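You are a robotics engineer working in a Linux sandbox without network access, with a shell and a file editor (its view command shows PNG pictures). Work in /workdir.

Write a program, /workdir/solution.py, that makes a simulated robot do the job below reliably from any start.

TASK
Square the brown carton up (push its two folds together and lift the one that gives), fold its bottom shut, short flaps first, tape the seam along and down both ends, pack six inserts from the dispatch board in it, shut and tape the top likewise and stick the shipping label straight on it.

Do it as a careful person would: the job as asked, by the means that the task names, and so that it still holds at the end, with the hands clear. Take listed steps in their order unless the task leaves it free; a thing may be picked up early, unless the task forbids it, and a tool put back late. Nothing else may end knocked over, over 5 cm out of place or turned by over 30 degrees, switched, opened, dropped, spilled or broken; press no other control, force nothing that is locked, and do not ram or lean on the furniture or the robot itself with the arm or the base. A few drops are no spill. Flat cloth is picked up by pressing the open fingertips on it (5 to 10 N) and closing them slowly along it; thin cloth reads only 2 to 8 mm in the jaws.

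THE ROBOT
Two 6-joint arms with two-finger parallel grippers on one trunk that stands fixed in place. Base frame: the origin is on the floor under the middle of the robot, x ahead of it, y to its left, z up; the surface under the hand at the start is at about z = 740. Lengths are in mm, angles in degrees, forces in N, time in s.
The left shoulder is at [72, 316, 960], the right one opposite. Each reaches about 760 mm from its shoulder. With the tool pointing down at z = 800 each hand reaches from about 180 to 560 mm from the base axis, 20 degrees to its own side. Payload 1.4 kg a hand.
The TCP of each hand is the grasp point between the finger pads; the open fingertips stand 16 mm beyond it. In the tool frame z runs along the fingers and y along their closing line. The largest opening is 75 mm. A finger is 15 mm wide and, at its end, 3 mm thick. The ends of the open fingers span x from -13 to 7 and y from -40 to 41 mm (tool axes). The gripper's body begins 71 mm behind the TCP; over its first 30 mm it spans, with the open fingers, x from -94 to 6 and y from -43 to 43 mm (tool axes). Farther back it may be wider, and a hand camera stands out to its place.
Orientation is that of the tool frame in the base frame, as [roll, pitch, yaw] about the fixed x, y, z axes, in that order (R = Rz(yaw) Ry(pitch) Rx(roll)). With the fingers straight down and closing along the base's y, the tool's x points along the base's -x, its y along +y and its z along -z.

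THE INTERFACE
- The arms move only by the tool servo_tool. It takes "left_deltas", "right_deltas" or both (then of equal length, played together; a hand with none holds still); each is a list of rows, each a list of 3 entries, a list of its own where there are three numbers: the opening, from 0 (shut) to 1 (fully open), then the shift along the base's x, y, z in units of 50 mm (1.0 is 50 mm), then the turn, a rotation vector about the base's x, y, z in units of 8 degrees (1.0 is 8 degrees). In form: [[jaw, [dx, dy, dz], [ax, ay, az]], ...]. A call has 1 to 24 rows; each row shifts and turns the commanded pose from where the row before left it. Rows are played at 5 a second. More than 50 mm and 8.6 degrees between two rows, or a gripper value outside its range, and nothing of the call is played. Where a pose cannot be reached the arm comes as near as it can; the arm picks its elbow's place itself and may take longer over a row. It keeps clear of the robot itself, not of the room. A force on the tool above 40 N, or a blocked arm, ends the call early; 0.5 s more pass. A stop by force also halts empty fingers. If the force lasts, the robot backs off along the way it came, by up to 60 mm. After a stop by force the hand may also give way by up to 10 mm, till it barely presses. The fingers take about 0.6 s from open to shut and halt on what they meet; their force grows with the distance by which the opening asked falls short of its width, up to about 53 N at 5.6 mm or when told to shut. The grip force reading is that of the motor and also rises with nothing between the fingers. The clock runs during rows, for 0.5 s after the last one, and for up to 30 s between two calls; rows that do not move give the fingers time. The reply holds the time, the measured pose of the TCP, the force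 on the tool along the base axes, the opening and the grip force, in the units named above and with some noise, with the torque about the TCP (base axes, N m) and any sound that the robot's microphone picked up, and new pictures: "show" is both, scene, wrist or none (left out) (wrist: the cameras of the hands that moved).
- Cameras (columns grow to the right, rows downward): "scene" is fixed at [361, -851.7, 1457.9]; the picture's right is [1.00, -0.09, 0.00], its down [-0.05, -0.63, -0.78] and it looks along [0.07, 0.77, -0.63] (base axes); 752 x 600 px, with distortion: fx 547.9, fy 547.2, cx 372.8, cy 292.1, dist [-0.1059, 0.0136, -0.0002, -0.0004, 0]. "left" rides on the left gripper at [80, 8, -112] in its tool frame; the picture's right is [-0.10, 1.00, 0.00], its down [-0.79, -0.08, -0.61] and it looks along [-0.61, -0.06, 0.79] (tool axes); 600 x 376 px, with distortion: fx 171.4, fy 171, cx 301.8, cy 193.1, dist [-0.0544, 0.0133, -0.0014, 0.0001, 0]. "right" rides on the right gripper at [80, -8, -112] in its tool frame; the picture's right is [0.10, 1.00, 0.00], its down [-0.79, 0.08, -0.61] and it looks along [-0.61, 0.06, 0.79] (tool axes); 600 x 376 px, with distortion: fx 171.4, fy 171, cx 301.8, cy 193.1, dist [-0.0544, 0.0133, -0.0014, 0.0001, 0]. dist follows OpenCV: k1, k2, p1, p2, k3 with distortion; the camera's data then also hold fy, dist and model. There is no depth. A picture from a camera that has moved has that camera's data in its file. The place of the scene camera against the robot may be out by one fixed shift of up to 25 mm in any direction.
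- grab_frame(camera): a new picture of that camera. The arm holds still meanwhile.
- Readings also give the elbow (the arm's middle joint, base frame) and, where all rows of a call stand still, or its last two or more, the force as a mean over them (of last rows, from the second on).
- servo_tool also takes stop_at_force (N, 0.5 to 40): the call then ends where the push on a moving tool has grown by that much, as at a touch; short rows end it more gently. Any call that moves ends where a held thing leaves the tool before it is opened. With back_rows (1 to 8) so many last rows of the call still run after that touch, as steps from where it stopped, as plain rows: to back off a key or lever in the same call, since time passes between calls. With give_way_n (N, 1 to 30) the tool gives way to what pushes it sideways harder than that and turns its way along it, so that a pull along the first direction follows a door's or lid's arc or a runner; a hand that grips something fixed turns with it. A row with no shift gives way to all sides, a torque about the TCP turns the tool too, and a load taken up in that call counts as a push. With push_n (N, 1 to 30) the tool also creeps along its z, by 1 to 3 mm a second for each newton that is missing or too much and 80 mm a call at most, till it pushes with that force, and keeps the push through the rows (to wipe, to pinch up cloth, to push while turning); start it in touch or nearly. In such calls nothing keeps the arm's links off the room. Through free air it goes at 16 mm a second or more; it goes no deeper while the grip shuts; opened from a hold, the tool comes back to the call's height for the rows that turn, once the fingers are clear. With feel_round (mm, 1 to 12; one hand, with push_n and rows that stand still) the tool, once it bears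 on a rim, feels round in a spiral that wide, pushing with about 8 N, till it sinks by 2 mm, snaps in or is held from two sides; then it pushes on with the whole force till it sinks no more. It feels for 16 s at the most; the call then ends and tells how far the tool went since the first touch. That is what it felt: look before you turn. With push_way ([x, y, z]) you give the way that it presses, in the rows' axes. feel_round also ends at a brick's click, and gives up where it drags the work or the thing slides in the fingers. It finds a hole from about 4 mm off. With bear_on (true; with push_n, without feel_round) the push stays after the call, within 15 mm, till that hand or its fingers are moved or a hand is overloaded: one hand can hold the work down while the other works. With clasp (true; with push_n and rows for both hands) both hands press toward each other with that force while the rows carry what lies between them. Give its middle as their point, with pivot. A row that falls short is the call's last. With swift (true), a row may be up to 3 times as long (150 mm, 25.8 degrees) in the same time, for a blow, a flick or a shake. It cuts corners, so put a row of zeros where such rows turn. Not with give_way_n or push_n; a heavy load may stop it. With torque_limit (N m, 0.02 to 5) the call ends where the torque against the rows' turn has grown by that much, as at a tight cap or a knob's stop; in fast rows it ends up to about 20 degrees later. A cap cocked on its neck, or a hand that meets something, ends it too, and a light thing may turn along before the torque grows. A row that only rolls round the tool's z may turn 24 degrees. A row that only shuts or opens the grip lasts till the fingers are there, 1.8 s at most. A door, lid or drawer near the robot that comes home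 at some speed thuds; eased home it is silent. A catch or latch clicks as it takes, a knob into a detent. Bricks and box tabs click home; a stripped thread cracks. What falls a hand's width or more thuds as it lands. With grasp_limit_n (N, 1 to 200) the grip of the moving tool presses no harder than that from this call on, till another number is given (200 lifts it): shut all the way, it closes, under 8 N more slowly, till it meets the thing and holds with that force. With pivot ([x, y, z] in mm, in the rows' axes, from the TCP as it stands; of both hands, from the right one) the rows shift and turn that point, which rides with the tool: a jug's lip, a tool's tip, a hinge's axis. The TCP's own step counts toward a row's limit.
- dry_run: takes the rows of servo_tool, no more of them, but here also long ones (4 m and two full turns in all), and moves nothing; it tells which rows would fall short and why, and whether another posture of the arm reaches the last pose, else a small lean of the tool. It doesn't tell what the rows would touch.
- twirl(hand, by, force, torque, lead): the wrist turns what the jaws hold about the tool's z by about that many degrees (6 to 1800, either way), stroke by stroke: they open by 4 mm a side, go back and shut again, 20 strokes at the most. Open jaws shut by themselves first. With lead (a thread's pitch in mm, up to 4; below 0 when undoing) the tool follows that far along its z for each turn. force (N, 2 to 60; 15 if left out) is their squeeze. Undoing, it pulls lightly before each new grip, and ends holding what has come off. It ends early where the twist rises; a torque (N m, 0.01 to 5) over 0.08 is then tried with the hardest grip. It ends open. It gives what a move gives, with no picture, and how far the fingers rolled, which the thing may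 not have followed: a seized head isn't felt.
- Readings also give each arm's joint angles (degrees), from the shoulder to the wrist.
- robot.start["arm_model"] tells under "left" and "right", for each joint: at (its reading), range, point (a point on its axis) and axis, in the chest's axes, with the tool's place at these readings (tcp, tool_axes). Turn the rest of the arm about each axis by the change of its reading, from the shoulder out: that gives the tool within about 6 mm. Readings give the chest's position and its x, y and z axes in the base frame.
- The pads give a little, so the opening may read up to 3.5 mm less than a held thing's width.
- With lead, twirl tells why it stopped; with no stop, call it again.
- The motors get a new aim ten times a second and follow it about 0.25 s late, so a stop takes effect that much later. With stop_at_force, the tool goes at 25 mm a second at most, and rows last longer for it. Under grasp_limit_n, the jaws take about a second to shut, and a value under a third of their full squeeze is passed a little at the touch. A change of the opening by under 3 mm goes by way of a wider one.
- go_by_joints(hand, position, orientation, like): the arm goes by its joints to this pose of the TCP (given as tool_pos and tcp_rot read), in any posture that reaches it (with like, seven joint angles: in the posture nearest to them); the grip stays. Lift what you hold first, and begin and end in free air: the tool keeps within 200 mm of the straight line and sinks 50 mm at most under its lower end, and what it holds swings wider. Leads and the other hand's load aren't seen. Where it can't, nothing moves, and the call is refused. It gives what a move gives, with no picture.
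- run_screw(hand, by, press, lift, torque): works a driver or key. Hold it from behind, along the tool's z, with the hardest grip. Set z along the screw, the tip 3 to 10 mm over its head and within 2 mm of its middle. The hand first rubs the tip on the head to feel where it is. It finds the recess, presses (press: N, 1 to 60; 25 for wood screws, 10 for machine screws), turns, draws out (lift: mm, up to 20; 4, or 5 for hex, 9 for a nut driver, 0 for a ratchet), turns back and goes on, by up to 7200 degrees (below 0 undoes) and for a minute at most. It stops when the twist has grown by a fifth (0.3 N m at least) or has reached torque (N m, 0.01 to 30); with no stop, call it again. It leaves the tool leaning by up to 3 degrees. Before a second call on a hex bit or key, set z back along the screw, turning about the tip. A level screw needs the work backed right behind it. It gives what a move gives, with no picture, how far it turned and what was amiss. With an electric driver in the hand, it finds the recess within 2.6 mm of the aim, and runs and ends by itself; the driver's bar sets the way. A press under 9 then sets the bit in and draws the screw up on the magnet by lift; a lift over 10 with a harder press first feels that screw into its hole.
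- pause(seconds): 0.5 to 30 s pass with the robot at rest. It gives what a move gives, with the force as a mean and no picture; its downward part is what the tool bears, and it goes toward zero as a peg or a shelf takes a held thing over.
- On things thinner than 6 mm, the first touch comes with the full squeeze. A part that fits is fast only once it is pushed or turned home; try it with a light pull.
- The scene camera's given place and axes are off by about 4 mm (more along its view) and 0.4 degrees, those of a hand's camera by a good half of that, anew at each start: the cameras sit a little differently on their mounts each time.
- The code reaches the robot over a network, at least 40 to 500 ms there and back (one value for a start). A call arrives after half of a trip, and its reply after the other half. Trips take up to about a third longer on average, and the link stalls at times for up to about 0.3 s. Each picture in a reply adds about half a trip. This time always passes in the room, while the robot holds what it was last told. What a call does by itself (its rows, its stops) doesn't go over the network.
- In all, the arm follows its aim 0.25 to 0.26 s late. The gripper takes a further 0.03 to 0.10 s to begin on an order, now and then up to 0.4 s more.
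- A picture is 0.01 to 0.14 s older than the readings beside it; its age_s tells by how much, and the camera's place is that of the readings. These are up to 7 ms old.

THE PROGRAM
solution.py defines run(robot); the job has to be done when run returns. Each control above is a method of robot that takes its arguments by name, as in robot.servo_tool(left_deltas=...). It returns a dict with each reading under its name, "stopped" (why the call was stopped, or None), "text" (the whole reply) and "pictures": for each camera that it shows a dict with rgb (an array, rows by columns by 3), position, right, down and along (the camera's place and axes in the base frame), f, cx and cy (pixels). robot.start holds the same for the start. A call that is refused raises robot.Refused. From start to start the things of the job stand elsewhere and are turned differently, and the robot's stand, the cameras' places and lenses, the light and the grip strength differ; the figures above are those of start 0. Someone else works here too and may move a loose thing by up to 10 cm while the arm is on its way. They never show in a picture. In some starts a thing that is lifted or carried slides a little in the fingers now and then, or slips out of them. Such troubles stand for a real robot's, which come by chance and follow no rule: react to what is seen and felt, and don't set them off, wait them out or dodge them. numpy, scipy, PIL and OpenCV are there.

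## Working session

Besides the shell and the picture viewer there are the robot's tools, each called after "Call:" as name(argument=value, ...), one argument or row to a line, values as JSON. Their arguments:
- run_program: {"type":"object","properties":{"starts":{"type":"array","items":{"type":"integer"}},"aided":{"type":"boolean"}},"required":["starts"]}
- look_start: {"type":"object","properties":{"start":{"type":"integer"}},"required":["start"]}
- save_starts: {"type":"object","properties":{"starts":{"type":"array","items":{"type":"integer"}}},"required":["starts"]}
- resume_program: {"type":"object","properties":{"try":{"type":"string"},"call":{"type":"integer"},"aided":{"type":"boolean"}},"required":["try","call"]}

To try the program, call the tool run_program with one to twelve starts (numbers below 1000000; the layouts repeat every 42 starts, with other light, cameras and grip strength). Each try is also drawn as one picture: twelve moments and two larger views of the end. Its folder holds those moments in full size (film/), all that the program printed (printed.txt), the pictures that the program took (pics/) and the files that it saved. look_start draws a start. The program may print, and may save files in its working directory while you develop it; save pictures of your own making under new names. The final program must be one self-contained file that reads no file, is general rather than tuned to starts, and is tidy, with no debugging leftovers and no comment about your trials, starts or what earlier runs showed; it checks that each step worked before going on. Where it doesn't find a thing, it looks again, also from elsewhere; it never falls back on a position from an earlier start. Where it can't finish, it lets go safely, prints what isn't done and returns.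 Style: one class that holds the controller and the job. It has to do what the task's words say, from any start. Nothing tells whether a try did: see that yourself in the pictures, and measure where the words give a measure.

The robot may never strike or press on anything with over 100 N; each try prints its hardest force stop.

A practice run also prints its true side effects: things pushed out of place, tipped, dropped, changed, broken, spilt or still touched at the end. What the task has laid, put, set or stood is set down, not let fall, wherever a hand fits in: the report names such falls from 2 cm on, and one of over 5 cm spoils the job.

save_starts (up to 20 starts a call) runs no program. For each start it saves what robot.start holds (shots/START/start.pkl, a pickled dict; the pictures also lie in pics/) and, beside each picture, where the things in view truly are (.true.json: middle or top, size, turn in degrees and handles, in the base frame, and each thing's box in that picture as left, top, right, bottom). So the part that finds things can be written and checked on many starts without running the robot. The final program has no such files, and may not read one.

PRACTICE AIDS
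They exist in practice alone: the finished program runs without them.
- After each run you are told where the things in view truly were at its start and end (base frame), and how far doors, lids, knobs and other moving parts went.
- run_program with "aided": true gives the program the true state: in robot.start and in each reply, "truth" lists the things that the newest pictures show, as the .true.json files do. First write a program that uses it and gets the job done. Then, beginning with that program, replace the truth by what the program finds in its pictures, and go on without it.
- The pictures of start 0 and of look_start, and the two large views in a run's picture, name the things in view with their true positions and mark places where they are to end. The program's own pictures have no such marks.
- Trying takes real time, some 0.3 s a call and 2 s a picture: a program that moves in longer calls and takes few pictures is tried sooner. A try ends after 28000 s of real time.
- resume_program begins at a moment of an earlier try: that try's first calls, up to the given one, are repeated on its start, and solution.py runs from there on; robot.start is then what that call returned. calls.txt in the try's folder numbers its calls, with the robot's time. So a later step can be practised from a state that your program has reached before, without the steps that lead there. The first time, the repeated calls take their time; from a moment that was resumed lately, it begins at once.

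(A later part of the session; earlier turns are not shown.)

```bash
cd /workdir; cat dev/src/00_head.py dev/src/20_arm.py
```

```text
"""Squares up, tapes, packs, shuts and labels a carton with two soft arms.

Lengths are in mm, angles in degrees and forces in N. A pose is a 4 x 4 matrix in the base
frame. A hand is LEFT or RIGHT, which is also the sign of y on its side.
"""
import contextlib
import itertools
import re

import cv2
import numpy as np
from scipy.sparse.csgraph import dijkstra
from scipy.spatial.transform import Rotation

LEFT, RIGHT = HANDS = (1, -1)
NAME = {LEFT: "left", RIGHT: "right"}
X, Y, Z = np.eye(3)

# The arms: link lengths, joint ranges, and how the soft joints behave.
SHOULDER, UPPER_ARM, FOREARM, WRIST_LINK, ELBOW_BEND = 20.0, 264.0, 252.2, 74.1, 13.77
WRIST = np.array([-44.0, 0, -166.2])
LOW = np.array([-147.0, -87, 21, -87, 4, -117])
HIGH = np.array([172.0, 117, 174, 87, 176, 117])
STIFFNESS = np.array([80.0, 80, 80, 10, 10, 10])  # N m per radian
FRICTION = np.array([0.35, 0.95, 0.95, 0.9, 1.05, 0.9])  # how far a joint trails its aim
FLEX = np.array([0.1, 0.03, 0.04, 0.08, 0.11, 0.12])  # unread yield per degree of that trail

# Points of the shut fingers' end, and balls (x, y, z, radius) that cover the hand.
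TIP, HEEL, TOE = np.array([[-3.0, 0, 16], [-13, 0, 16], [7, 0, 16]])
FINGER = np.array([(-8, 1, 12, 4), (2, 1, 12, 4), (-13, 2, 0, 6), (0, 2, 0, 6), (-22, 3, -16, 8),
                   (-3, 5, -16, 9), (-38, 5, -34, 10), (-6, 8, -35, 12), (-72, 6, -58, 11),
                   (-42, 9, -55, 14), (-8, 12, -57, 15)], float)
PALM = np.array([(x, y, -86, 21) for x in (-76, -44, -12) for y in (-25, 25)]
                + [(-44, 0, -120, 35), (-44, 0, -160, 38), (-44, 0, -195, 32), (15, 0, -115, 11),
                   (38, 0, -115, 11), (60, 0, -115, 12), (86, 0, -119, 24)], float)

TABLE = 740.0
BOARD_TOP = 748.0
LABEL_TOP = 823.0
GUN_HEIGHT = 777.0
# The tape gun in its own frame: roller, weight, centre of gravity, and balls that cover it.
ROLLER, GUN_WEIGHT, GUN_BALANCE = np.array([141.0, -50, 0]), 3.5, np.array([20.0, 0, 0])
GUN_BALLS = np.array([(x, -18.5, 0, 19) for x in (-138, -105, -30)] + [(105, -25, 0, 25), (141, -50, -12, 14), (141, -50, 12, 14)]
                     + [(36 + x, 8 + y, 0, 27) for x, y in ((31, 0), (15, 27), (-15, 27), (-31, 0), (-15, -27), (15, -27))])
ON_TOP, ON_WALL = 65.3, 136.3  # the roller's middle from the carton's, as it rolls on these
ASIDES = (-5, -13, 3, -9, 10, -20)  # offsets of the roller from the seam, tried in turn until the tape takes
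FLAT = 2.2  # the angle between the walls of the flat carton
FLAP, FLAP_NOTCH = 86.0, (1.0, 3.0)
# How the carton can rest: its turn from standing, and its middle's height with square and sheared walls.
POSTURES = {"lying": (-90 * X, 3.7, 85), "on flaps": (0 * X, 137, 0), "on end": (90 * Y, 3.7, 120),
            "upright": (0 * X, 53, 0)}
# An insert's width, length and height as it lies on its board, and as it may stand after a fall.
INSERT_SIZES, INSERT_WEIGHT = ((48, 72, 34), (48, 34, 72), (34, 72, 48)), 0.5
INSERTS = [f"insert {number}" for number in range(1, 7)]
SURE = 0.4  # the share of its edges that shows a thing to be there


class CartonJob:
    """The controller of both arms, what it knows of the bench, and the job's steps."""

    def __init__(self, robot):
        self.robot = robot
        self.reading = robot.start
        self.random = np.random.default_rng(0)
        self.offset = {h: np.zeros(6) for h in HANDS}  # true less read joint angles
        self.mount = {h: nominal_mount(h) for h in HANDS}
        self.point = {h: TIP for h in HANDS}  # the point of the tool that works
        self.load = {h: None for h in HANDS}  # weight, its place and the balls of a held thing
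        self.held, self.taken = {}, {}  # the frame of a held thing in the tool's, and its name
        self.jaw = {h: min(1.0, self.reading[NAME[h] + "_opening"] / 75) for h in HANDS}
        self.things = {"table": [box(pose(), (150, -1000, 600), (1200, 1000, TABLE))]}
        self.keep_off(0)
        self.failures = 0  # how often the present step has gone wrong
        self.known = {}  # the values of each thing's shape
        self.posture = "lying"
        self.rivals = []  # other postures and values that the last move may have left the carton in
        self.home = None  # where the tape gun belongs
        self.size = dict.fromkeys(INSERTS, INSERT_SIZES[0])
        self.packed = []
        self.fallen = None  # an insert that may have fallen, and has not been seen since
        self.insert_hold = self.label_hold = None  # the chosen ways to hold these
        self.rips = 0  # how often tape was heard to come off the roll
        self.command, self.goal, self.force, self.way, self.trim = {}, {}, {}, {}, {}
        self.start_from_readings()

    # ---------------------------------------------------------------- driving the arms

    def call(self, name, **arguments):
        reply = getattr(self.robot, name)(**arguments)
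        self.reading = {**self.reading, **reply}
        self.rips += "rip" in reply["text"].partition("heard:")[2].partition("\n")[0]
        return reply

    def read_pose(self, hand):
        angles = self.reading[NAME[hand] + "_tcp_rot"]
        return pose(Rotation.from_euler("xyz", angles, degrees=True).as_matrix(),
                    self.reading[NAME[hand] + "_tool_pos"])

    def joints(self, hand, read=None):
        """The true joint angles, as well as they are known."""
        read = solve(hand, self.read_pose(hand) if read is None else read)
        return read + self.offset[hand] + FLEX * (read - solve(hand, self.command[hand]))

    def tool(self, hand):
        return forward(hand, self.joints(hand))

    def wanted(self, hand):
        return forward(hand, self.goal[hand])

    def error(self, hand):
        """From the working point to where it should be."""
        return put(self.wanted(hand), self.point[hand]) - put(self.tool(hand), self.point[hand])

    def opening(self, hand):
        return self.reading[NAME[hand] + "_opening"]

    def start_from_readings(self):
        """The robot holds its measured poses at the start and after a stop."""
        for hand in HANDS:
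            self.command[hand] = self.read_pose(hand)
            self.goal[hand] = self.joints(hand)
            self.force[hand], self.way[hand], self.trim[hand] = np.zeros(3), np.zeros(6), np.zeros(6)

    def recover(self):
        """After rows that were not played, makes the measured poses the commanded ones."""
        self.start_from_readings()
        for hand, tool in self.command.items():
            with contextlib.suppress(self.robot.Refused):
                self.call("go_by_joints", hand=NAME[hand], position=tool[:3, 3].tolist(),
                          orientation=Rotation.from_matrix(tool[:3, :3]).as_euler("xyz", degrees=True).tolist())

    def send(self, aims, jaws, pressing=False, again=2):
        """Plays rows of motor angles and jaw openings, split as the robot needs them.

        Friction alone can stop a call. Hands that are meant to press, or are near their aims, then go on again.
        """
        rows, sources, count = {h: [] for h in aims}, [], len(next(iter(aims.values())))
        for i in range(count):
            ends = {h: forward(h, np.clip(aims[h][i], LOW, HIGH)) for h in aims}
            steps = {h: twist(self.command[h], ends[h]) for h in aims}
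            parts = 1 + int(max(max(np.linalg.norm(d) / 49, np.linalg.norm(r) / 8.5)
                                for d, r in steps.values()))
            sources += parts * [i]
            for hand, (d, r) in steps.items():
                self.command[hand], self.jaw[hand] = ends[hand], float(jaws[hand][i])
                rows[hand] += parts * [[self.jaw[hand], (d / 50 / parts).tolist(),
                                        (r / 8 / parts).tolist()]]
        for first in range(0, len(sources), 24):
            self.call("servo_tool", **{NAME[h] + "_deltas": rows[h][first:first + 24] for h in rows})
            row = re.search(r"row (\d+).*(blocked|limit)", self.reading["stopped"] or "")
            if row and again:
                done = sources[min(first + int(row[1]), len(sources)) - 1]
                lag = max(np.linalg.norm(twist(self.read_pose(h), forward(h, aims[h][done]))[0]) for h in aims)
                if pressing or lag < 90:
                    rest = {h: np.tile(solve(h, self.command[h]), (count - done, 1)) for h in HANDS}
                    for hand in aims:
                        relief = 0 if pressing else 0.5 * self.trim[hand]
                        rest[hand], self.trim[hand] = aims[hand][done:] - relief, self.trim[hand] - relief
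                    self.command = {h: self.read_pose(h) for h in HANDS}
                    return self.send(rest, {h: [self.jaw[h]] * (count - done) for h in HANDS}, pressing, again - 1)
            if self.reading["stopped"]:
                self.start_from_readings()
                raise RuntimeError(f"the arm was stopped: {self.reading['stopped']}")
            if "approached as far as" in self.reading["text"]:
                self.recover()
                self.keep_off(self.caution + 10)
                raise RuntimeError("the arm fell short of its way")

    def follow(self, paths, forces=None, jaws=None, rest=True):
        """Follows rows of true joint angles, leading them for friction, weight and force."""
        aims, openings = {}, {}
        for hand, path in paths.items():
            force = (forces or {}).get(hand, np.zeros((len(path), 3)))
            aim = path - self.offset[hand] + self.trim[hand]
            aim += lean_for(hand, path, self.point[hand], force)
            if self.load[hand]:
                aim += lean_for(hand, path, self.load[hand][1], self.load[hand][0] * Z)
            lead = []
            for joints in path:
                self.way[hand] = np.clip(self.way[hand] + 4 * (joints - self.goal[hand]), -1, 1)
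                self.goal[hand] = joints
                lead.append(FRICTION * self.way[hand])
            self.force[hand] = force[-1]
            aims[hand] = aim + lead
            if rest:
                aims[hand] = np.vstack([aims[hand], aims[hand][-1], aim[-1] + 0.5 * lead[-1]])
            jaw = (jaws or {}).get(hand, self.jaw[hand])
            openings[hand] = np.interp(range(len(aims[hand])), (-1, len(path) - 1),
                                       (self.jaw[hand], jaw))
        self.send(aims, openings, any(np.any(force) for force in (forces or {}).values()))

    def move(self, poses, forces=None, jaws=None, step=25, rest=True):
        """Moves the hands together in straight lines through their poses.

        Each hand exerts its force (one, or one for each pose) with its working point.
        """
        poses = {h: np.reshape(p, (-1, 4, 4)) for h, p in poses.items()}
        keys = {h: np.concatenate([[self.wanted(h)], poses[h]]) for h in poses}
        loads = {h: np.vstack([self.force[h], np.broadcast_to(
            (forces or {}).get(h, 0.0), (len(poses[h]), 3))]) for h in poses}
        paths, pushes = {h: [] for h in poses}, {h: [] for h in poses}
        for i in range(len(next(iter(poses.values())))):
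            rows = 1 + int(max(max(
                np.linalg.norm(np.diff(put(keys[h][i:i + 2], self.point[h]), axis=0)) / step,
                np.linalg.norm(twist(*keys[h][i:i + 2])[1]) / min(6.5, step / 3),
                np.linalg.norm(loads[h][i + 1] - loads[h][i]) / 2.5) for h in poses))
            share = np.arange(1, rows + 1) / rows
            for h in poses:
                paths[h].extend(solve(h, blend(*keys[h][i:i + 2], share, self.point[h])))
                pushes[h].extend(loads[h][i] + share[:, None] * (loads[h][i + 1] - loads[h][i]))
        for hand in poses:
            if self.slack(hand, np.array(paths[hand])).min() < -4:
                raise RuntimeError(f"the {NAME[hand]} hand cannot reach its work")
        self.follow({h: np.array(paths[h]) for h in poses},
                    {h: np.array(pushes[h]) for h in poses}, jaws, rest)

    def settle(self, *hands, within=2.5):
        """In free air: works the remaining error of the joints off."""
        for _ in range(3):
            hands = [h for h in hands if np.linalg.norm(self.error(h)) > within]
            if not hands:
                return
            for hand in hands:
                miss = self.goal[hand] - self.joints(hand)
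                short = miss * self.way[hand] > 0
                self.trim[hand] = np.clip(self.trim[hand] + np.where(
                    short | (abs(miss) > FRICTION), 0.8 * miss, 0), -3, 3)
                self.way[hand] = np.where(abs(miss) > 0.2, np.sign(miss), 0)
            self.follow({h: self.goal[h][None] for h in hands})

    def track(self, ways, axes, force, most, free=(1, 1, 1)):
        """Follows rows of poses and learns the force that this takes, along the free ones of these axes."""
        learnt = {h: np.array(force, float) for h in ways}
        for i in range(len(next(iter(ways.values())))):
            self.move({h: ways[h][i] for h in ways},
                      {h: rotate(axes[h][i], learnt[h]) for h in ways}, step=14, rest=False)
            if max(np.linalg.norm(self.error(hand)) for hand in ways) > 45:
                self.goal.update({hand: self.joints(hand) for hand in ways})
                raise RuntimeError("the hand cannot follow its way")
            for hand in ways:
                arm, along = (hand, self.goal[hand], self.point[hand]), axes[hand][i, :3, :3].T
                give = lean_for(*arm, along) @ jacobian(*arm) @ along.T + np.eye(3)
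                learnt[hand] += 0.7 * np.linalg.solve(give, along @ self.error(hand) * free) * free
                learnt[hand] *= np.where(free, most / max(most, np.linalg.norm(learnt[hand] * free)), 1)

    def grip(self, hand, jaw):
        """Sets the jaws and waits for them."""
        self.send({hand: np.tile(solve(hand, self.command[hand]), (3, 1))}, {hand: [jaw] * 3})

    # ---------------------------------------------------------------- keeping clear

    def keep_off(self, caution):
        """Sets how much extra room the arms leave to the trunk and to each other."""
        self.caution = caution
        self.things["robot"] = [box(pose(), (-100, -400, 812), (168 + caution, 400, 895 + caution))]

    def slack(self, hand, joints):
        """Degrees left to the nearest end of a joint's range."""
        read = joints - self.offset[hand]
        return np.minimum(read - LOW, HIGH - read).min(-1)

    def balls(self, hand, joints, jaw=None, fingers=0, laden=True):
        """Centres and radii of the balls that cover an arm, less so many from each finger's end."""
        tool, (shoulder, elbow, crook, end, motor) = chain(hand, joints)
        finger = FINGER[fingers:] + [0, 37.5 * (self.jaw[hand] if jaw is None else jaw), 0, 0]
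        held = self.load[hand][2] if self.load[hand] and laden else np.zeros((0, 4))
        local = np.vstack([finger, finger * [1, -1, 1, 1], PALM, held])
        links = [shoulder + t * (elbow - shoulder) for t in (0.4, 0.7, 1)]
        links += [crook + t * (end - crook) for t in (0.2, 0.4, 0.6, 0.8, 1)] + [motor]
        centres = local[:, :3] @ np.swapaxes(tool[..., :3, :3], -1, -2) + tool[..., None, :3, 3]
        return (np.concatenate([centres, np.stack(links, -2)], -2),
                np.r_[local[:, 3], 45, 50, 64, 52, 40, 36, 36, 42, 40])

    def room(self, hand, joints, jaw=None, fingers=0, ignore=(), parts=()):
        """Distance between an arm and these boxes, or else the things on the bench."""
        centres, radii = self.balls(hand, joints, jaw, fingers, laden=not fingers)
        parts = parts or [part for name, boxes in self.things.items() if name not in ignore for part in boxes]
        return np.min([(box_distance(centres, part) - radii).min(-1) for part in parts], 0)

    def apart(self, hand, joints, others):
        """Distance between an arm and the other one."""
        (a, ra), (b, rb) = self.balls(hand, joints), self.balls(-hand, others)
        squares = (dot(a, a)[..., None] + dot(b, b)[..., None, :]
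                   - 2 * a @ np.swapaxes(b, -1, -2))
        return (np.sqrt(np.maximum(squares, 0)) - ra[:, None] - rb).min((-1, -2)) - self.caution / 2

    def clearance(self, hand, joints):
        return np.minimum(self.room(hand, joints), self.apart(hand, joints, self.goal[-hand]) - 10)

    def route(self, hand, target, margin):
        """Corners of a free way in joint space to the target, or None."""
        lever = np.array([8.0, 7, 6, 4.5, 4, 3])
        ends = np.array([self.goal[hand], target])
        tight = self.clearance(hand, ends) - 2

        def free(a, b):
            path = np.linspace(a, b, 3 + int(np.linalg.norm((b - a) * lever) / 18))
            away = np.linalg.norm((path[:, None] - ends) * lever, axis=-1)
            return (self.clearance(hand, path) > np.minimum(margin, (tight + 0.1 * away).min(1))).all()

        if free(*ends):
            return ends
        spread = self.random.uniform(0.1, 1, (600, 1)) * [35, 30, 35, 45, 40, 45]
        nodes = self.random.normal(
            ends[0] + self.random.uniform(-0.3, 1.3, (600, 1)).clip(0, 1) * (ends[1] - ends[0]), spread)
        nodes = nodes[(self.slack(hand, nodes) > 2) & (self.clearance(hand, nodes) > margin + 5)]
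        nodes = np.vstack([ends, nodes[:160]])
        cost = np.linalg.norm((nodes[:, None] - nodes) * lever, axis=-1) + 80
        proven = set()
        for _ in range(700):
            before = dijkstra(cost, indices=1, return_predecessors=True)[1]
            way = [0]
            while way[-1] > 1 or len(way) == 1:
                way.append(before[way[-1]])
            if way[-1] < 0:
                break
            for a, b in itertools.pairwise(way):
                if (a, b) not in proven and not free(nodes[a], nodes[b]):
                    cost[a, b] = cost[b, a] = np.inf
                    break
                proven.add((a, b))
            else:
                return nodes[way]
        return None

    def travel(self, hand, target, jaw=None):
        """Goes to a pose by a way that touches nothing."""
        joints = solve(hand, target)
        if self.slack(hand, joints) < -2:
            raise RuntimeError(f"the {NAME[hand]} hand cannot reach its work")
        for margin in (30, 18, 10):
            corners = self.route(hand, joints, margin)
            if corners is not None:
                break
        else:
            raise RuntimeError(f"the {NAME[hand]} hand finds no free way")
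        path, pace = [], 0.65 if self.load[hand] or margin < 20 else 1
        for a, b in itertools.pairwise(corners):
            tools = forward(hand, np.linspace(a, b, 11))
            d, r = (10 * np.linalg.norm(v, axis=1).max() for v in twist(tools[:-1], tools[1:]))
            share = np.linspace(0, 1, 3 + int(max(d / 38, r / 7) / pace))[1:, None]
            path.extend(a + (b - a) * (share - 0.06 * sin(360 * share)))
        self.trim[hand] *= 0.5
        self.follow({hand: np.array(path)}, jaws=None if jaw is None else {hand: jaw})

    def approach(self, ways, jaws=None):
        """Brings hands to the first poses of their ways. A hand that would be in the way is parked."""
        for turn_number, (hand, way) in enumerate(ways.items()):
            joints = solve(hand, way[:1] if -hand in ways else way)
            if not turn_number and self.apart(hand, joints, self.goal[-hand]).min() < 35:
                self.park(-hand)
            self.travel(hand, way[0], None if self.load[hand] else (jaws or {}).get(hand, 0))
        self.settle(*ways)

    def rating(self, hand, ways, jaw=None, fingers=0, ignore=()):
        """Rates ways (rows of poses) by reach and room: 1 is ample, 0 is none."""
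        joints = solve(hand, ways)
        reach = self.slack(hand, joints).min(-1) / 15
        rating = np.minimum(reach, 1) + 0.02 * np.minimum(reach, 3)
        good = reach > -0.2
        room = self.room(hand, joints[good], jaw, fingers, ignore).min(-1) / 20
        rating[good] += np.minimum(room - np.minimum(reach[good], 1), 0)
        return rating

    def touching(self, hand, ways, jaw, row):
        """Rates ways on which the fingertips move the carton, which they meet in this row."""
        return np.minimum(self.rating(hand, ways, jaw, ignore=("carton",)),
                          self.rating(hand, ways[:, row:row + 1], jaw, fingers=4) + 0.5)

    def best(self, rating, *choices):
        """The best rating among the combinations of the choices, and its combination.

        First choices are liked. After a failure, chance has a say.
        """
        options = np.array(list(itertools.product(*choices)), float)
        ratings = np.concatenate([rating(*part.T[..., None])
                                  for part in np.array_split(options, 1 + len(options) // 200)])
        unusual = (abs(options - options[0]) / (np.ptp(options, axis=0) + 1e-9)).sum(1)
        best = np.argmax(ratings - 0.15 * unusual + 0.1 * min(self.failures, 2) * self.random.random(len(options)))
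        return ratings[best], options[best]

    def choose(self, what, rating, *choices, least=-0.15):
        rating, option = self.best(rating, *choices)
        print("   choose", what, option, round(rating, 2))  # DEBUG
        if rating < least:
            raise RuntimeError(f"there is no reach or room to {what}")
        return option
```

```bash
cd /workdir; cat dev/src/70_pack.py dev/src/80_label.py dev/src/58_pick.py
```

```text
    # ---------------------------------------------------------------- turning over and packing

    def stand_up(self):
        for _ in range(4):
            self.look_at_carton()
            if self.posture != "lying":
                return
            self.tumble("on flaps", self.free_place(410, -40, 90), np.zeros(8))
        raise RuntimeError("the carton does not stand")

    def turn_over(self):
        """Two quarter turns bring the carton from its open flaps onto its taped bottom."""
        for _ in range(5):
            self.look_at_carton(flaps=np.full(4, 8))
            place = self.free_place(430, -20, 180)
            if self.posture == "on flaps":
                self.tumble("on end", place, np.r_[np.zeros(4), np.full(4, 90)])
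            elif self.posture == "on end":
                self.bring(place, 60)
                self.tumble("upright", self.free_place(400, 10, 180), self.known["carton"][4:])
            else:
                return
        raise RuntimeError("the carton does not turn over")

    def insert_grasp(self, name, end, lean, offset):
        _, length, height = self.size[name]
        return turn(Z, 90 + end) @ shift(offset * (length > 40), 0, height - 8) @ turn(Y, 180 - lean)

    def lowering(self, name, along, across, end, lean, offset, roll):
        """Poses of the hand that lead an insert down between the standing flaps to a place on the floor."""
        height, inset = np.array([[200, 160, 125, 90, 55, 22, 5], [30, 30, 26, 20, 12, 0, 0]])
        place = shift(along - inset * np.sign(along), across * np.where(height > 80, 0.6, 1), height - 46)
        return eased(LEFT, carton_frame(self.known["carton"], self.posture) @ place @ turn(X, roll * np.sign(across))
                     @ turn(Z, 90 - end) @ self.insert_grasp(name, end, lean, offset))

    def take_insert(self, along, across):
        """Takes the farthest of the inserts that are handy for this place on the carton's floor."""
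        def rating(name):
            def rate(end, lean, offset, roll):
                taking = eased(LEFT, shift(z=np.array([40, 0])) @ level(self.known[name], self.footing(name))
                               @ self.insert_grasp(name, end, lean, offset), np.zeros(3))
                return np.minimum(
                    self.rating(LEFT, self.lowering(name, along, across, end, lean, offset, roll), 0.64, 2, ("table",)),
                    self.rating(LEFT, taking, 0.9, 2, (name, "table", "dispatch board")) + 0.1)
            return self.best(rate, (0, 180), *(((30, 37, 23), (-12, 0)) if along else ((8, 0, 16, 25, 33), (12, 22, 0))), (6, 0))

        found = {name: rating(name) for name in INSERTS if name not in self.packed}
        name = max(found, key=lambda name: min(found[name][0], 0.4) + np.hypot(*self.known[name][:2] - (60, 300)) / 2000)
        worth, self.insert_hold = found[name]
        print("   choose pack", along, across, name, self.insert_hold, round(worth, 2))  # DEBUG
        if worth < -0.3 - 0.1 * self.failures:
            raise RuntimeError("there is no reach or room to pack an insert")
        frame, grasp = level(self.known[name], self.footing(name)), self.insert_grasp(name, *self.insert_hold[:3])
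        width, length, height = self.size[name]
        self.fallen = name
        taken = self.pick(LEFT, name, frame[2, 3], inverse(frame) @ eased(LEFT, frame @ grasp, np.zeros(3)), 0.92,
                          (width - 6, width + 4))
        self.fallen = None
        if taken:
            balls = [(x * (width / 2 - 16), y * (length / 2 - 16), z, 21) for x in (-1, 1) for y in (-1, 1) for z in {17, height - 17}]
            self.carry(LEFT, inverse(grasp), INSERT_WEIGHT, height / 2 * Z, np.array(balls), np.zeros(3))
            self.move({LEFT: eased(LEFT, shift(z=70) @ self.wanted(LEFT))}, step=18)

    def lay_insert(self, along, across):
        """Sets the held insert down on the carton's floor, a little further along if something is in its way."""
        name = self.taken[LEFT]
        self.approach({LEFT: self.lowering(name, along, across, *self.insert_hold)})
        self.look("carton", (12, 12, 4, 2, 6, 6, 6, 6, 0, 0, 0, 0), (RIGHT,), [self.picture(LEFT)])
        for tool in self.lowering(name, along, across, *self.insert_hold)[:5]:
            self.move({LEFT: tool}, step=16, rest=False)
            print("   lower", self.error(LEFT))  # DEBUG
            if self.error(LEFT)[2] < -24:
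                raise RuntimeError("the insert catches on the carton's rim")
        for nudge in (0, 7, -7, 13, -13):
            poses = self.lowering(name, along + nudge, across, *self.insert_hold)
            self.move({LEFT: poses[4]}, step=16)
            self.settle(LEFT, within=2)
            self.move({LEFT: poses[5]}, step=8)
            if self.error(LEFT)[2] > -7:
                break
        self.move({LEFT: poses[6]}, step=8)
        print("   laid", self.error(LEFT))  # DEBUG
        self.release(LEFT, 0.78)
        self.packed.append(name)
        self.move({LEFT: poses[::-1]}, step=20)

    def pack(self):
        """Fills the end that is farther from the left hand, turns the carton, and fills the other end and the middle."""
        self.look_at_carton(flaps=np.full(4, 8))
        places = list(itertools.product((-85, -85, 0), (-32, 30)))
        for _ in range(22):
            count = len(self.packed)
            if count == len(places):
                return
            if self.fallen:
                self.find_fallen(self.fallen)
            elif self.load[LEFT]:
                self.lay_insert(*places[count])
            elif count == 2 and self.known["carton"][2] > 135:
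                self.drag(self.free_place(405, -5, 270))
                self.look_at_carton(flaps=np.full(4, 8))
            else:
                place = self.free_place(400, 10, 180) if count < 2 else self.free_place(405, -5, 90, 14)
                self.bring(place, 33 - 3 * self.failures)
                self.take_insert(*places[count])
        raise RuntimeError("the inserts cannot be taken")

    # ---------------------------------------------------------------- labelling

    @staticmethod
    def label_grasp(pitch, yaw, along, up):
        """Fingers that shut across the label, bend it down by pitch and point askew by yaw, with their end at this place."""
        return placed(turn(X, -pitch) @ turn(Z, yaw) @ aligned(Y, -X), TIP, stack(0, along, up))

    def label_place(self, side):
        return carton_frame(self.known["carton"], self.posture) @ shift(0, 40 * side, 53) @ turn(Z, -90)

    def whiteness(self, view):
        """How pale the label's place on the feeder is in a picture, from 0 to 1."""
        points = put(level(self.known["label"], LABEL_TOP), stack(np.arange(-30, 31, 5)[:, None], np.arange(-20, 51, 5), 0))
        return np.percentile(self.sample(view["rgb"], self.pixels(view, points)).min(-1), 60) / 255

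    def laying(self, yaw, side, first, last):
        """Poses of the hand that lays the label down, free end first, and then leaves it."""
        share = np.array([0, 0, 0.2, 0.4, 0.6, 0.8, 1, 1, 1])
        chord = first + 12 - (5 + first) * share
        back, up = np.array([[0, 0, 0, 0, 0, 0, 0, 35, 45], [35, 0, 0, 0, 0, 0, 0, 25, 70]])
        return self.label_place(side) @ self.label_grasp(
            first + (last - first) * share, yaw, 57 - 98 * cos(chord) - back, 98 * sin(chord) + up)

    def take_label(self):
        """Pinches the end of the label that stands out of the feeder and peels it off."""
        def taking(yaw, pitch):
            return level(self.known["label"], LABEL_TOP) @ self.label_grasp(
                pitch, yaw, -41 - np.array([45, 26, 0, 25, 35]), np.array([42, 18, 0, 18, 90]))

        self.look_at_carton(skew=2, flaps=np.zeros(4), place=15)
        self.bring(self.free_place(455, -30, 122), 36)
        for lift in (0, 4, -4, 0):
            yaw, pitch, *rest = self.choose("take and lay the label", lambda yaw, pitch, *o: np.minimum(
                self.rating(RIGHT, taking(yaw, pitch), 0.4, 4, ("label",)),
                self.rating(RIGHT, self.laying(yaw, *o), 0.1, 8, ("label",))),
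                (-42, -32, -52, -20), (38, 32, 45), (1, -1), (40, 32, 47), (45, 52, 38))
            before = taking(yaw, pitch)
            self.approach({RIGHT: before[:3]}, {RIGHT: 0.55})
            view = self.picture(RIGHT)
            self.look("label", (10, 10, 4), (RIGHT,), [view])
            poses, pale = shift(z=lift) @ taking(yaw, pitch), self.whiteness(view)
            if np.linalg.norm(twist(before[0], poses[0])[0][:2]) > 12 or not self.jaw[RIGHT]:
                continue
            self.move({RIGHT: poses[1]}, step=10)
            self.settle(RIGHT, within=1.5)
            self.move({RIGHT: poses[2]}, step=8)
            self.grip(RIGHT, 0)
            self.move({RIGHT: poses[3:]}, step=8)
            if self.whiteness(self.picture(RIGHT)) < 0.7 * pale:
                del self.things["label"]
                self.label_hold = yaw, *rest
                sheet = put(inverse(self.label_grasp(0, yaw, -41, 0)), [(x, y, -y / 5 - 8) for x in (-20, 20) for y in (0, 40)])
                self.load[RIGHT] = 0, TIP, np.column_stack([sheet, np.full(4, 25)])
                return
        raise RuntimeError("the label does not come off its feeder")

    def stick_label(self):
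        """Lays the label on a long flap. The left hand pins it while the right lets go, and presses it on all along."""
        def pressing(slope, about):
            place = self.label_place(self.label_hold[1])
            along = np.r_[20, np.repeat([20, 36, 51, 5, -10, -24, -38, -51], 3)]
            tool = place @ turn(Z, about) @ aligned(stack(0, -cos(slope), -sin(slope)), Y)
            return eased(LEFT, placed(tool, TOE, put(place, stack(0, along, np.r_[45, np.tile([12, 0, 12], 8)]))), TOE)

        if self.load[RIGHT]:
            self.approach({RIGHT: self.laying(*self.label_hold)})
            self.look("carton", np.r_[10, 10, 4, np.zeros(9)], (LEFT,), [self.picture(RIGHT)])
            self.move({RIGHT: self.laying(*self.label_hold)[:7]}, step=7)
            self.load[RIGHT] = 0, TIP, np.zeros((0, 4))
        left = pressing(*self.choose("press the label", lambda *o: np.minimum(
            self.rating(LEFT, pressing(*o), 0, 8, ("carton",)),
            self.apart(RIGHT, self.goal[RIGHT], solve(LEFT, pressing(*o))[:, :3]).min(-1) / 20),
            (75, 65, 85), (0, 20, -20, 40, -40)))
        self.travel(LEFT, left[0], 0)
        self.settle(LEFT)
        for row in range(2, len(left), 3):
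            self.move({LEFT: left[[row - 1, row, row]]}, {LEFT: np.outer((0, 0, -7), Z)}, step=12)
            if self.load[RIGHT]:
                self.load[RIGHT] = None
                self.grip(RIGHT, 0.2)
                self.move({RIGHT: self.laying(*self.label_hold)[7:]}, step=8)
                self.park(RIGHT)
            self.move({LEFT: left[row:row + 2]}, step=12, rest=False)
        self.move({LEFT: left[0]})

    def check_label(self):
        views = [self.face(hand, balance(self.things["carton"]), 330) for hand in HANDS]
        self.look("carton", np.r_[15, 15, 5, np.zeros(9)], views=views)
        carton, top = self.known["carton"], self.label_place(0)[2, 3]
        values, found = self.fit(block(114, 76, top, top + 1), views, carton[:3], (60, 60, 20))
        print("   label", put(inverse(level(carton)), np.r_[values[:2], 0]), values[2] - carton[2], round(found, 2))  # DEBUG
        if found < SURE or abs(values[2] - carton[2]) > 8:
            raise RuntimeError("the label is not seen to lie straight on the carton")

    # ---------------------------------------------------------------- picking up and putting down

    def pick(self, hand, name, height, grasp, jaw, widths, retreat=(0, 0, 70)):
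        """Takes a thing by a grasp in its own frame, after a last look from close by. Tells whether it has it."""
        before = self.known[name]
        above = eased(hand, level(before, height) @ shift(*retreat) @ grasp)
        self.approach({hand: np.array([above, level(before, height) @ grasp])}, {hand: jaw})
        values = self.look(name, (15, 15, 6), (hand,), [self.picture(hand)])
        if np.linalg.norm(values[:2] - before[:2]) > 12 or not self.jaw[hand]:
            return False
        tool = level(values, height) @ grasp
        self.move({hand: [blend(above, tool, 0.5), tool]}, step=12)
        self.settle(hand, within=2)
        self.grip(hand, 0)
        if widths[0] < self.opening(hand) < widths[1]:
            del self.things[name]
            self.taken[hand] = name
            return True
        self.grip(hand, jaw)
        self.move({hand: above})
        return False

    def carry(self, hand, frame, weight, centre, balls, point):
        """Notes what the hand holds: its frame in the tool's, and its weight, balls and working point."""
        self.held[hand], self.point[hand] = frame, put(frame, point)
        self.load[hand] = weight, put(frame, centre), np.column_stack([put(frame, balls[:, :3]), balls[:, 3]])

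    def release(self, hand, jaw):
        """Lets the held thing sink onto what is under it, and opens the hand."""
        self.load[hand], self.point[hand] = None, TIP
        self.move({hand: self.wanted(hand)})
        self.grip(hand, jaw)

    def lose(self, hand):
        """Notes a thing that has slipped out of the hand as lying under it."""
        name, frame = self.taken[hand], self.tool(hand) @ self.held[hand]
        self.load[hand], self.point[hand] = None, TIP
        self.note(name, np.r_[frame[:2, 3], heading(frame[:3, 0])])
        if name in INSERTS and (abs(put(inverse(level(self.known["carton"])), frame[:3, 3])[:2]) < (120, 85)).all():
            del self.things[name]
            self.packed.append(name)
        elif name in INSERTS:
            self.fallen = name

    @staticmethod
    def gun_grasp(tilt, about):
        return shift(-58, -18.5, -1) @ turn(Y, 180 - tilt) @ turn(Z, about)

    def take_gun(self, about, *places):
        """Grips the gun's handle so that it can be laid at these places: with about 180 the camera faces its roll."""
        for _ in range(4):
            frames = level(np.array([self.known["gun"], *places]), GUN_HEIGHT)
            grasp = self.gun_grasp(*self.choose("take the tape gun", lambda *o: self.rating(
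                RIGHT, frames @ self.gun_grasp(*o), 0.7, 2, ("gun", "table", "taping board")),
                (10, 3, 17) if about else (20, 10, 30, 0), (about,)))
            if self.pick(RIGHT, "gun", GUN_HEIGHT, grasp, 0.7, (16, 26)):
                self.carry(RIGHT, inverse(grasp), GUN_WEIGHT, GUN_BALANCE, GUN_BALLS, ROLLER)
                if about:
                    self.check_gun((12, 8, 0))
                return self.move({RIGHT: [self.wanted(RIGHT), shift(z=100) @ self.wanted(RIGHT)]}, step=15)
        raise RuntimeError("the tape gun cannot be taken")

    def check_gun(self, spread=(14, 2, 20)):
        """Sees how far the gun has slid along the tool's x and z, and turned about its y."""
        view = self.picture(RIGHT)
        grip = view["pose"] @ inverse(self.mount[RIGHT])

        def slid(values):
            return shift(values[..., 0], 0, values[..., 1]) @ turn(Y, values[..., 2]) @ self.held[RIGHT]

        def rings(values):
            return [(grip @ slid(values) @ shift(36, 8, 24), np.array([radius, radius, 0.1])) for radius in (55, 38)]

        values, found = self.fit(rings, [view], np.zeros(3), spread)
        print("   in hand", values, round(found, 2), put(slid(values), ROLLER) - self.point[RIGHT])  # DEBUG
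        if found > 0.3:
            self.carry(RIGHT, slid(values), GUN_WEIGHT, GUN_BALANCE, GUN_BALLS, ROLLER)

    def lay_gun(self, place):
        tool = level(place, GUN_HEIGHT) @ inverse(self.held[RIGHT])
        self.approach({RIGHT: np.array([shift(z=75) @ tool, tool])})
        if self.point[RIGHT][0] > 0:
            self.check_gun()
            tool = level(place, GUN_HEIGHT) @ inverse(self.held[RIGHT])
        self.move({RIGHT: [shift(z=25) @ tool, shift(z=7) @ tool]}, step=8)
        self.release(RIGHT, 0.7)
        self.move({RIGHT: shift(z=75) @ tool})
        self.note("gun", place)

    def gun_rest(self):
        """Where the gun can lie across its board, clear of label and carton, for the hand to take it from either side."""
        board, yaws = self.known["taping board"], np.array([0, -15, 15, -30])
        along = np.interp(board[1], (-365, -315), (28, 75))
        rests = level(board, GUN_HEIGHT) @ shift(along, -88) @ turn(Z, yaws) @ shift(-36, -8)
        worth = np.min([self.rating(RIGHT, rests[:, None] @ self.gun_grasp(*grasp), 0.7, 2,
                                    ("gun", "table", "taping board", "carton")) for grasp in ((20, 0), (10, 180))], 0)
        best = np.argmax(worth - abs(yaws) / 300)
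        return np.r_[rests[best, :2, 3], board[2] + yaws[best]]

    def rest_gun(self):
        if self.load[RIGHT] and self.load[RIGHT][0]:
            self.lay_gun(self.gun_rest())

    def shift_gun(self, place):
        """Lays the gun at this place, unless it is there."""
        for _ in range(4):
            if (abs(wrap(self.known["gun"] - place)) < (20, 20, 12)).all():
                return
            self.take_gun(0, place)
            self.lay_gun(place)
            self.look("gun", (25, 25, 10), (RIGHT,))
        raise RuntimeError("the tape gun does not come to its place")
```

```bash
cd /workdir; grep -n "Done:\|Trying\|choose hold\|look carton\|choose clasp\|choose drag" runs/069_start153/log.txt | cut -c1-200 | tail -60
```

```text
17:Done: find the things on the bench
19:   look carton [457.4 -74.8  85.5   2.2   0.    0.    0.    0.    0.    0.    0.    0. ] 0.49
24:   look carton [442.6 -59.8  89.8   2.2   0.    0.    0.    0.    0.    0.    0.    0. ] 0.39
31:   look carton [ 435.1 -131.7   87.7   55.9    0.     0.     0.     0.     0.     0.     0.     0. ] 0.4
35:   look carton [ 432.7 -100.5   88.1   90.8    0.     0.     0.     0.     0.     0.     0.     0. ] 0.31
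37:   look carton [ 432.8 -100.5   87.1   90.6    0.     0.     0.     0.     0.     0.     0.     0. ] 0.36
40:Done: square the carton up
42:   look carton [ 434.3 -103.5   87.    92.2   -1.2    2.2    0.5    1.3    0.     0.     0.     0. ] 0.45
44:   choose clasp the carton [55. 42. 60.  0.] 1.03
45:   choose clasp the carton [ 45.  30.  60. -90.] 0.97
46:   look carton [380.  -33.4  94.2  87.1   0.1   0.4   0.4  -0.1   0.    0.    0.    0. ] 0.13
49:Done: stand it up
51:   look carton [290.8 -29.3  87.3  91.1  -0.1  -0.4   1.    0.3   0.    0.    0.    0. ] 0.45
53:   choose drag -1 [  0. -35. -38.   0.] 1.04
54:   look carton [419.5 -31.7  89.   86.2   2.6  -1.   -0.9   0.3   0.    0.    0.    0. ] 0.42
58:   look carton [421.1 -37.2  89.   89.3   0.5  90.8  -0.9  85.3   0.    0.    0.    0. ] 0.45
60:   choose drag 1 [  0.  35.  50. 180.] 1.06
61:   look carton [419.8 -42.1 155.5  86.3  -1.7  87.8   1.   85.4   0.    0.    0.    0. ] 0.48
65:   look carton [424.1 -48.7 150.5  86.4  -2.   87.1  53.1  86.6   0.    0.    0.    0. ] 0.49
67:   choose hold the flap [60. 46. 12.] 1.02
68:   look carton [425.2 -49.5 150.5  87.6  -4.9  85.9  46.1  86.1   0.    0.    0.    0. ] 0.49
71:   look carton [426.3 -56.7 150.5  86.7  42.2  84.6  55.3  85.2   0.    0.    0.    0. ] 0.5
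73:   choose clasp the carton [ 55.  70.   0. -30.] 1.02
74:   choose clasp the carton [55. 70.  0.  0.] 1.02
75:   look carton [425.5 -32.  154.1  89.3  43.7  84.4  56.1  85.2   0.    0.    0.    0. ] 0.47
77:Done: fold its bottom shut
86:Trying to tape the bottom: the arm was stopped: stopped in row 2 (right hand): the held thing left the tool; the commanded pose is now the measured one.
87:   look carton [428.2 -33.6 154.8  86.3  46.2  85.5  56.4  85.5   0.    0.    0.    0. ] 0.47
95:   choose hold the flap [60. 42. 25.] -0.64
99:Trying to tape the bottom: there is no reach or room to hold the flap.
100:   look carton [429.3 -37.2 154.8  86.3  45.6  85.8  52.4  86.2   0.    0.    0.    0. ] 0.47
102:   choose hold the flap [10. 42. 12.] -0.67
106:Trying to tape the bottom: there is no reach or room to hold the flap.
107:   look carton [427.8 -35.6 154.5  87.8  46.5  86.   51.5  86.9   0.    0.    0.    0. ] 0.51
109:   choose hold the flap [10. 46. 12.] -0.7
113:Trying to tape the bottom: there is no reach or room to hold the flap.
114:   look carton [428.1 -35.6 154.8  88.1  45.6  86.5  48.   87.    0.    0.    0.    0. ] 0.5
116:   choose hold the flap [35. 42. 12.] -0.66
120:Trying to tape the bottom: there is no reach or room to hold the flap.
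```

```bash
cd /workdir; sed -n 75,125p runs/069_start153/log.txt | cut -c1-260; ls runs/069_start153 runs/069_start153/pics | head -80
```

```text
   look carton [425.5 -32.  154.1  89.3  43.7  84.4  56.1  85.2   0.    0.    0.    0. ] 0.47
      true [ 424.9  -30.4  876.  -207.9] bB=53 bW=92 fB=46 fT=2 lB=92 lW=88 rB=89 tilt 90
Done: fold its bottom shut
== checkpoint s04 call 242 t 543.3 real 853
   choose take the tape gun [20.  0.] 1.05
   look gun [ 440.2 -366.3    5.8] 0.54
    [252] lag ('r', [6, 2], array([-16.,   5., 129.,  42., 112.,  70.]), array([ 0., -0.,  0.,  0., -2.,  0.]), 3)
  [252] ! ['stopped in row 2 (right hand): the held thing left the tool; the commanded pose is now the measured one']
FAIL tape the bottom tape:2009>tape:1681>shift_gun:1525>lay_gun:1496>approach:608 the arm was stopped: stopped in row 2 (right hand): the held thing left the tool; the commanded pose is now the measured one
[252] at t=567 | l p[ 405.7   78.3 1056.1] e[0. 0. 0.] F[0. 0. 0.] o0 | r p[ 306.8 -585.8  861.8] e[0. 0. 0.] F[0. 0. 0.] o0
[253] want[-135.  550.  -15.] read[-135.  550.  -15.] true[-212.  490. -177.] a11 F[0. 0. 0.] o0 [ 424.9  -30.4  876.  -207.9] bB=53 fB=46
Trying to tape the bottom: the arm was stopped: stopped in row 2 (right hand): the held thing left the tool; the commanded pose is now the measured one.
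   look carton [428.2 -33.6 154.8  86.3  46.2  85.5  56.4  85.5   0.    0.    0.    0. ] 0.47
      true [ 424.9  -30.4  876.  -207.9] bB=53 bW=92 fB=46 fT=2 lB=92 lW=88 rB=89 tilt 90
   choose take the tape gun [ 10. 180.] 1.02
   look gun [ 333.5 -428.7  -85.1] 0.15
   look wide gun None [ 310.9 -426.   -76. ] 0.5
   choose take the tape gun [ 17. 180.] 0.98
   look gun [ 312.4 -426.2  -75. ] 0.48
   in hand [ 1.9 -2.3  0. ] 0.43 [ 1.9  0.  -2.3]
   choose hold the flap [60. 42. 25.] -0.64
FAIL tape the bottom tape:2009>tape:1683>hold_flap:1572>choose:641 there is no reach or room to hold the flap
[272] at t=608 | l p[ 360.6  126.9 1031. ] e[0.9 0.7 0.5] F[0. 0. 0.] o0 | r p[ 297.1 -577.6  877.6] e[3.7 1.2 2.1] F[0. 0. 0.] o22
[273] want[-116.  545.    3.] read[-113.  548.    1.] true[-210.  491.  -78.] a11 F[0. 0. 0.] o22 [ 424.9  -30.4  876.  -207.9] bB=53 fB=46
Trying to tape the bottom: there is no reach or room to hold the flap.
   look carton [429.3 -37.2 154.8  86.3  45.6  85.8  52.4  86.2   0.    0.    0.    0. ] 0.47
[280] want[ 40. 394. -23.] read[ 44. 394. -24.] true[ 66. 476.  20.] a135 F[0. 0. 0.] o22 [ 424.9  -30.4  876.  -207.9] bB=53 fB=46
   choose hold the flap [10. 42. 12.] -0.67
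FAIL tape the bottom tape:2009>tape:1683>hold_flap:1572>choose:641 there is no reach or room to hold the flap
[280] at t=630 | l p[ 359.3   76.3 1044.8] e[2.8 1.2 2.3] F[0. 0. 0.] o0 | r p[ 221.9 -375.2  852.9] e[ 2.8 -1.7  1.2] F[0. 0. 0.] o22
[281] want[ 40. 394. -23.] read[ 44. 394. -24.] true[ 68. 476.  22.] a136 F[0. 0. 0.] o22 [ 424.9  -30.4  876.  -207.9] bB=53 fB=46
Trying to tape the bottom: there is no reach or room to hold the flap.
   look carton [427.8 -35.6 154.5  87.8  46.5  86.   51.5  86.9   0.    0.    0.    0. ] 0.51
[286] want[ 36. 395. -23.] read[ 40. 395. -24.] true[ 68. 477.  20.] a136 F[0. 0. 0.] o22 [ 424.9  -30.4  876.  -207.9] bB=53 fB=46
   choose hold the flap [10. 46. 12.] -0.7
FAIL tape the bottom tape:2009>tape:1683>hold_flap:1572>choose:641 there is no reach or room to hold the flap
[286] at t=642 | l p[ 358.9  106.5 1045.8] e[ 0.3 -0.   0.4] F[0. 0. 0.] o0 | r p[ 221.4 -374.3  852.6] e[ 3.2 -2.6  1.5] F[0. 0. 0.] o22
[287] want[ 36. 395. -23.] read[ 40. 395. -24.] true[ 68. 477.  20.] a136 F[0. 0. 0.] o22 [ 424.9  -30.4  876.  -207.9] bB=53 fB=46
Trying to tape the bottom: there is no reach or room to hold the flap.
   look carton [428.1 -35.6 154.8  88.1  45.6  86.5  48.   87.    0.    0.    0.    0. ] 0.5
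[292] want[ 39. 395. -23.] read[ 43. 394. -24.] true[ 69. 475.  21.] a136 F[0. 0. 0.] o22 [ 424.9  -30.4  876.  -207.9] bB=53 fB=46
   choose hold the flap [35. 42. 12.] -0.66
FAIL tape the bottom tape:2009>tape:1683>hold_flap:1572>choose:641 there is no reach or room to hold the flap
[292] at t=655 | l p[ 365.    87.7 1037.5] e[1.9 2.4 2.7] F[0. 0. 0.] o0 | r p[ 222.  -373.5  852.6] e[ 2.7 -3.3  1.5] F[0. 0. 0.] o22
[293] want[ 39. 395. -23.] read[ 43. 394. -24.] true[ 69. 475.  21.] a136 F[0. 0. 0.] o22 [ 424.9  -30.4  876.  -207.9] bB=53 fB=46
Trying to tape the bottom: there is no reach or room to hold the flap.
Not done: tape the bottom, turn it over, pack the inserts, fold its top shut, tape the top, put the tape gun back, take the label, stick it on, confirm the label
== checkpoint s05 call 296 t 663.2 real 1023
   in hand [-0.2 -2.  -6. ] 0.42 [-7.   0.  17.8]
   choose take the tape gun [20.  0.] 1.05
   look gun [ 341.1 -434.   -85.8] 0.58
runs/069_start153:
calls.txt
fail0252_scene.png
fail0272_scene.png
fail0280_scene.png
fail0286_scene.png
fail0292_scene.png
film
film.png
log.txt
look0060.pk
look0080.pk
look0096.pk
look0113.pk
look0117.pk
look0128.pk
look0132.pk
look0149.pk
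look0170.pk
look0189.pk
look0207.pk
look0210.pk
look0230.pk
look0242.pk
look0245.pk
look0262.pk
look0265.pk
look0267.pk
look0280.pk
look0286.pk
look0292.pk
look0308.pk
look0323.pk
pics
printed.txt
s00.pkl
s01.pkl
s02.pkl
s03.pkl
s04.pkl
s05.pkl
solution.py

runs/069_start153/pics:
000_left.json
000_left.png
000_right.json
000_right.png
000_scene.json
000_scene.png
006_left.json
006_left.png
008_left.json
008_left.png
011_left.json
011_left.png
013_left.json
013_left.png
016_left.json
016_left.png
019_left.json
019_left.png
024_left.json
024_left.png
026_left.json
026_left.png
029_left.json
029_left.png
031_left.json
031_left.png
034_left.json
034_left.png
036_left.json
036_left.png
042_right.json
042_right.png
045_right.json
045_right.png
047_right.json
047_right.png
```

```bash
cd /workdir; tail -40 runs/069_start144/log.txt | cut -c1-260; ls runs/069_start144/pics | tail -12
```

```text
   rips [4. 5.]
   glance [ 494.3 -125.   144.3   92.5   90.    90.    90.    90.    90.    90.    90.    90. ] 0.37
   red ########################.... [0 0 0 0 0 0 0 0 0 0 0 0 0 0 0 0 0 0 0 0 0 0 0 0 0 0 0 0]
      want[162. -10.  90.] read[162. -14.  95.] true[175.  -3.  94.] a49 F[0. 0. 0.] o22
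  [825] ! ['heard: snap']
   in hand [ 2.   1.6 -2.3] 0.62 [-0.5  0.   9.3]
Done: tape the top
== checkpoint s09 call 831 t 1708.1 real 2543
   choose take the tape gun [20.  0.] 1.06
   look gun [ 353.6 -536.7 -102.3] 0.61
   look gun [ 433.7 -471.2    4.2] 0.52
Done: put the tape gun back
== checkpoint s10 call 848 t 1748.2 real 2594
   look carton [ 496.3 -118.1  144.    90.5   90.    90.    90.    90.    90.    90.    90.    90. ] 0.43
      true [ 494.4 -116.   792.   144.1] bB=90 bT=90 bW=92 fT=90 lT=90 lW=88 rB=90 rT=90 rW=88 tilt 90
   choose clasp the carton [ 25.  40.   0. -60.] 0.56
   choose clasp the carton [45. 85.  0.  0.] 0.97
   look carton [470.5 -91.9 127.9  90.2  90.   90.   90.   90.   90.   90.   90.   90. ] 0.4
      true [470.4 -90.6 792.  127.9] bB=90 bT=90 bW=92 fB=90 fT=90 lB=90 lT=90 lW=88 rW=88 tilt 90
   choose take and lay the label [-42.  38.   1.  40.  45.] 1.04
   look label [ 484.3 -601.7  -89.8] 0.53
   pale 0.98
   choose take and lay the label [-42.  38.   1.  40.  45.] 1.04
   look label [ 485.5 -598.8  -87.7] 0.66
   pale 0.91
   pale 0.28
Done: take the label
== checkpoint s11 call 875 t 1808.6 real 2670
   look carton [468.3 -93.9 128.1  90.2  90.   90.   90.   90.   90.   90.   90.   90. ] 0.33
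   look wide carton None [468.2 -93.9 128.   90.2  90.   90.   90.   90.   90.   90.   90.   90. ] 0.33
   look carton [471.9 -92.8 127.7  90.2  90.   90.   90.   90.   90.   90.   90.   90. ] 0.33
   look wide carton None [ 382.4 -161.5  127.3   90.2   90.    90.    90.    90.    90.    90.    90.    90. ] 0.32
      true [470.4 -90.6 792.  127.9] bB=90 bT=90 bW=92 fT=90 lB=90 lT=90 lW=88 rT=90 rW=88 tilt 90
   choose press the label [75.  0.] 1.03
Done: stick it on
== checkpoint s12 call 906 t 1890.3 real 2794
   look carton [471.9 -93.4 127.8  90.2  90.   90.   90.   90.   90.   90.   90.   90. ] 0.46
      true [471.4 -91.6 792.  -50.3] bB=90 bT=90 bW=92 fB=90 fT=90 lB=90 lT=90 lW=88 rT=90 tilt 90
   label [19.4 35.9  0. ] 6.476853405082679 0.51
Done: confirm the label
931_right.json
931_right.png
938_right.json
938_right.png
945_right.json
945_right.png
947_left.json
947_left.png
972_left.json
972_left.png
974_right.json
974_right.png
```

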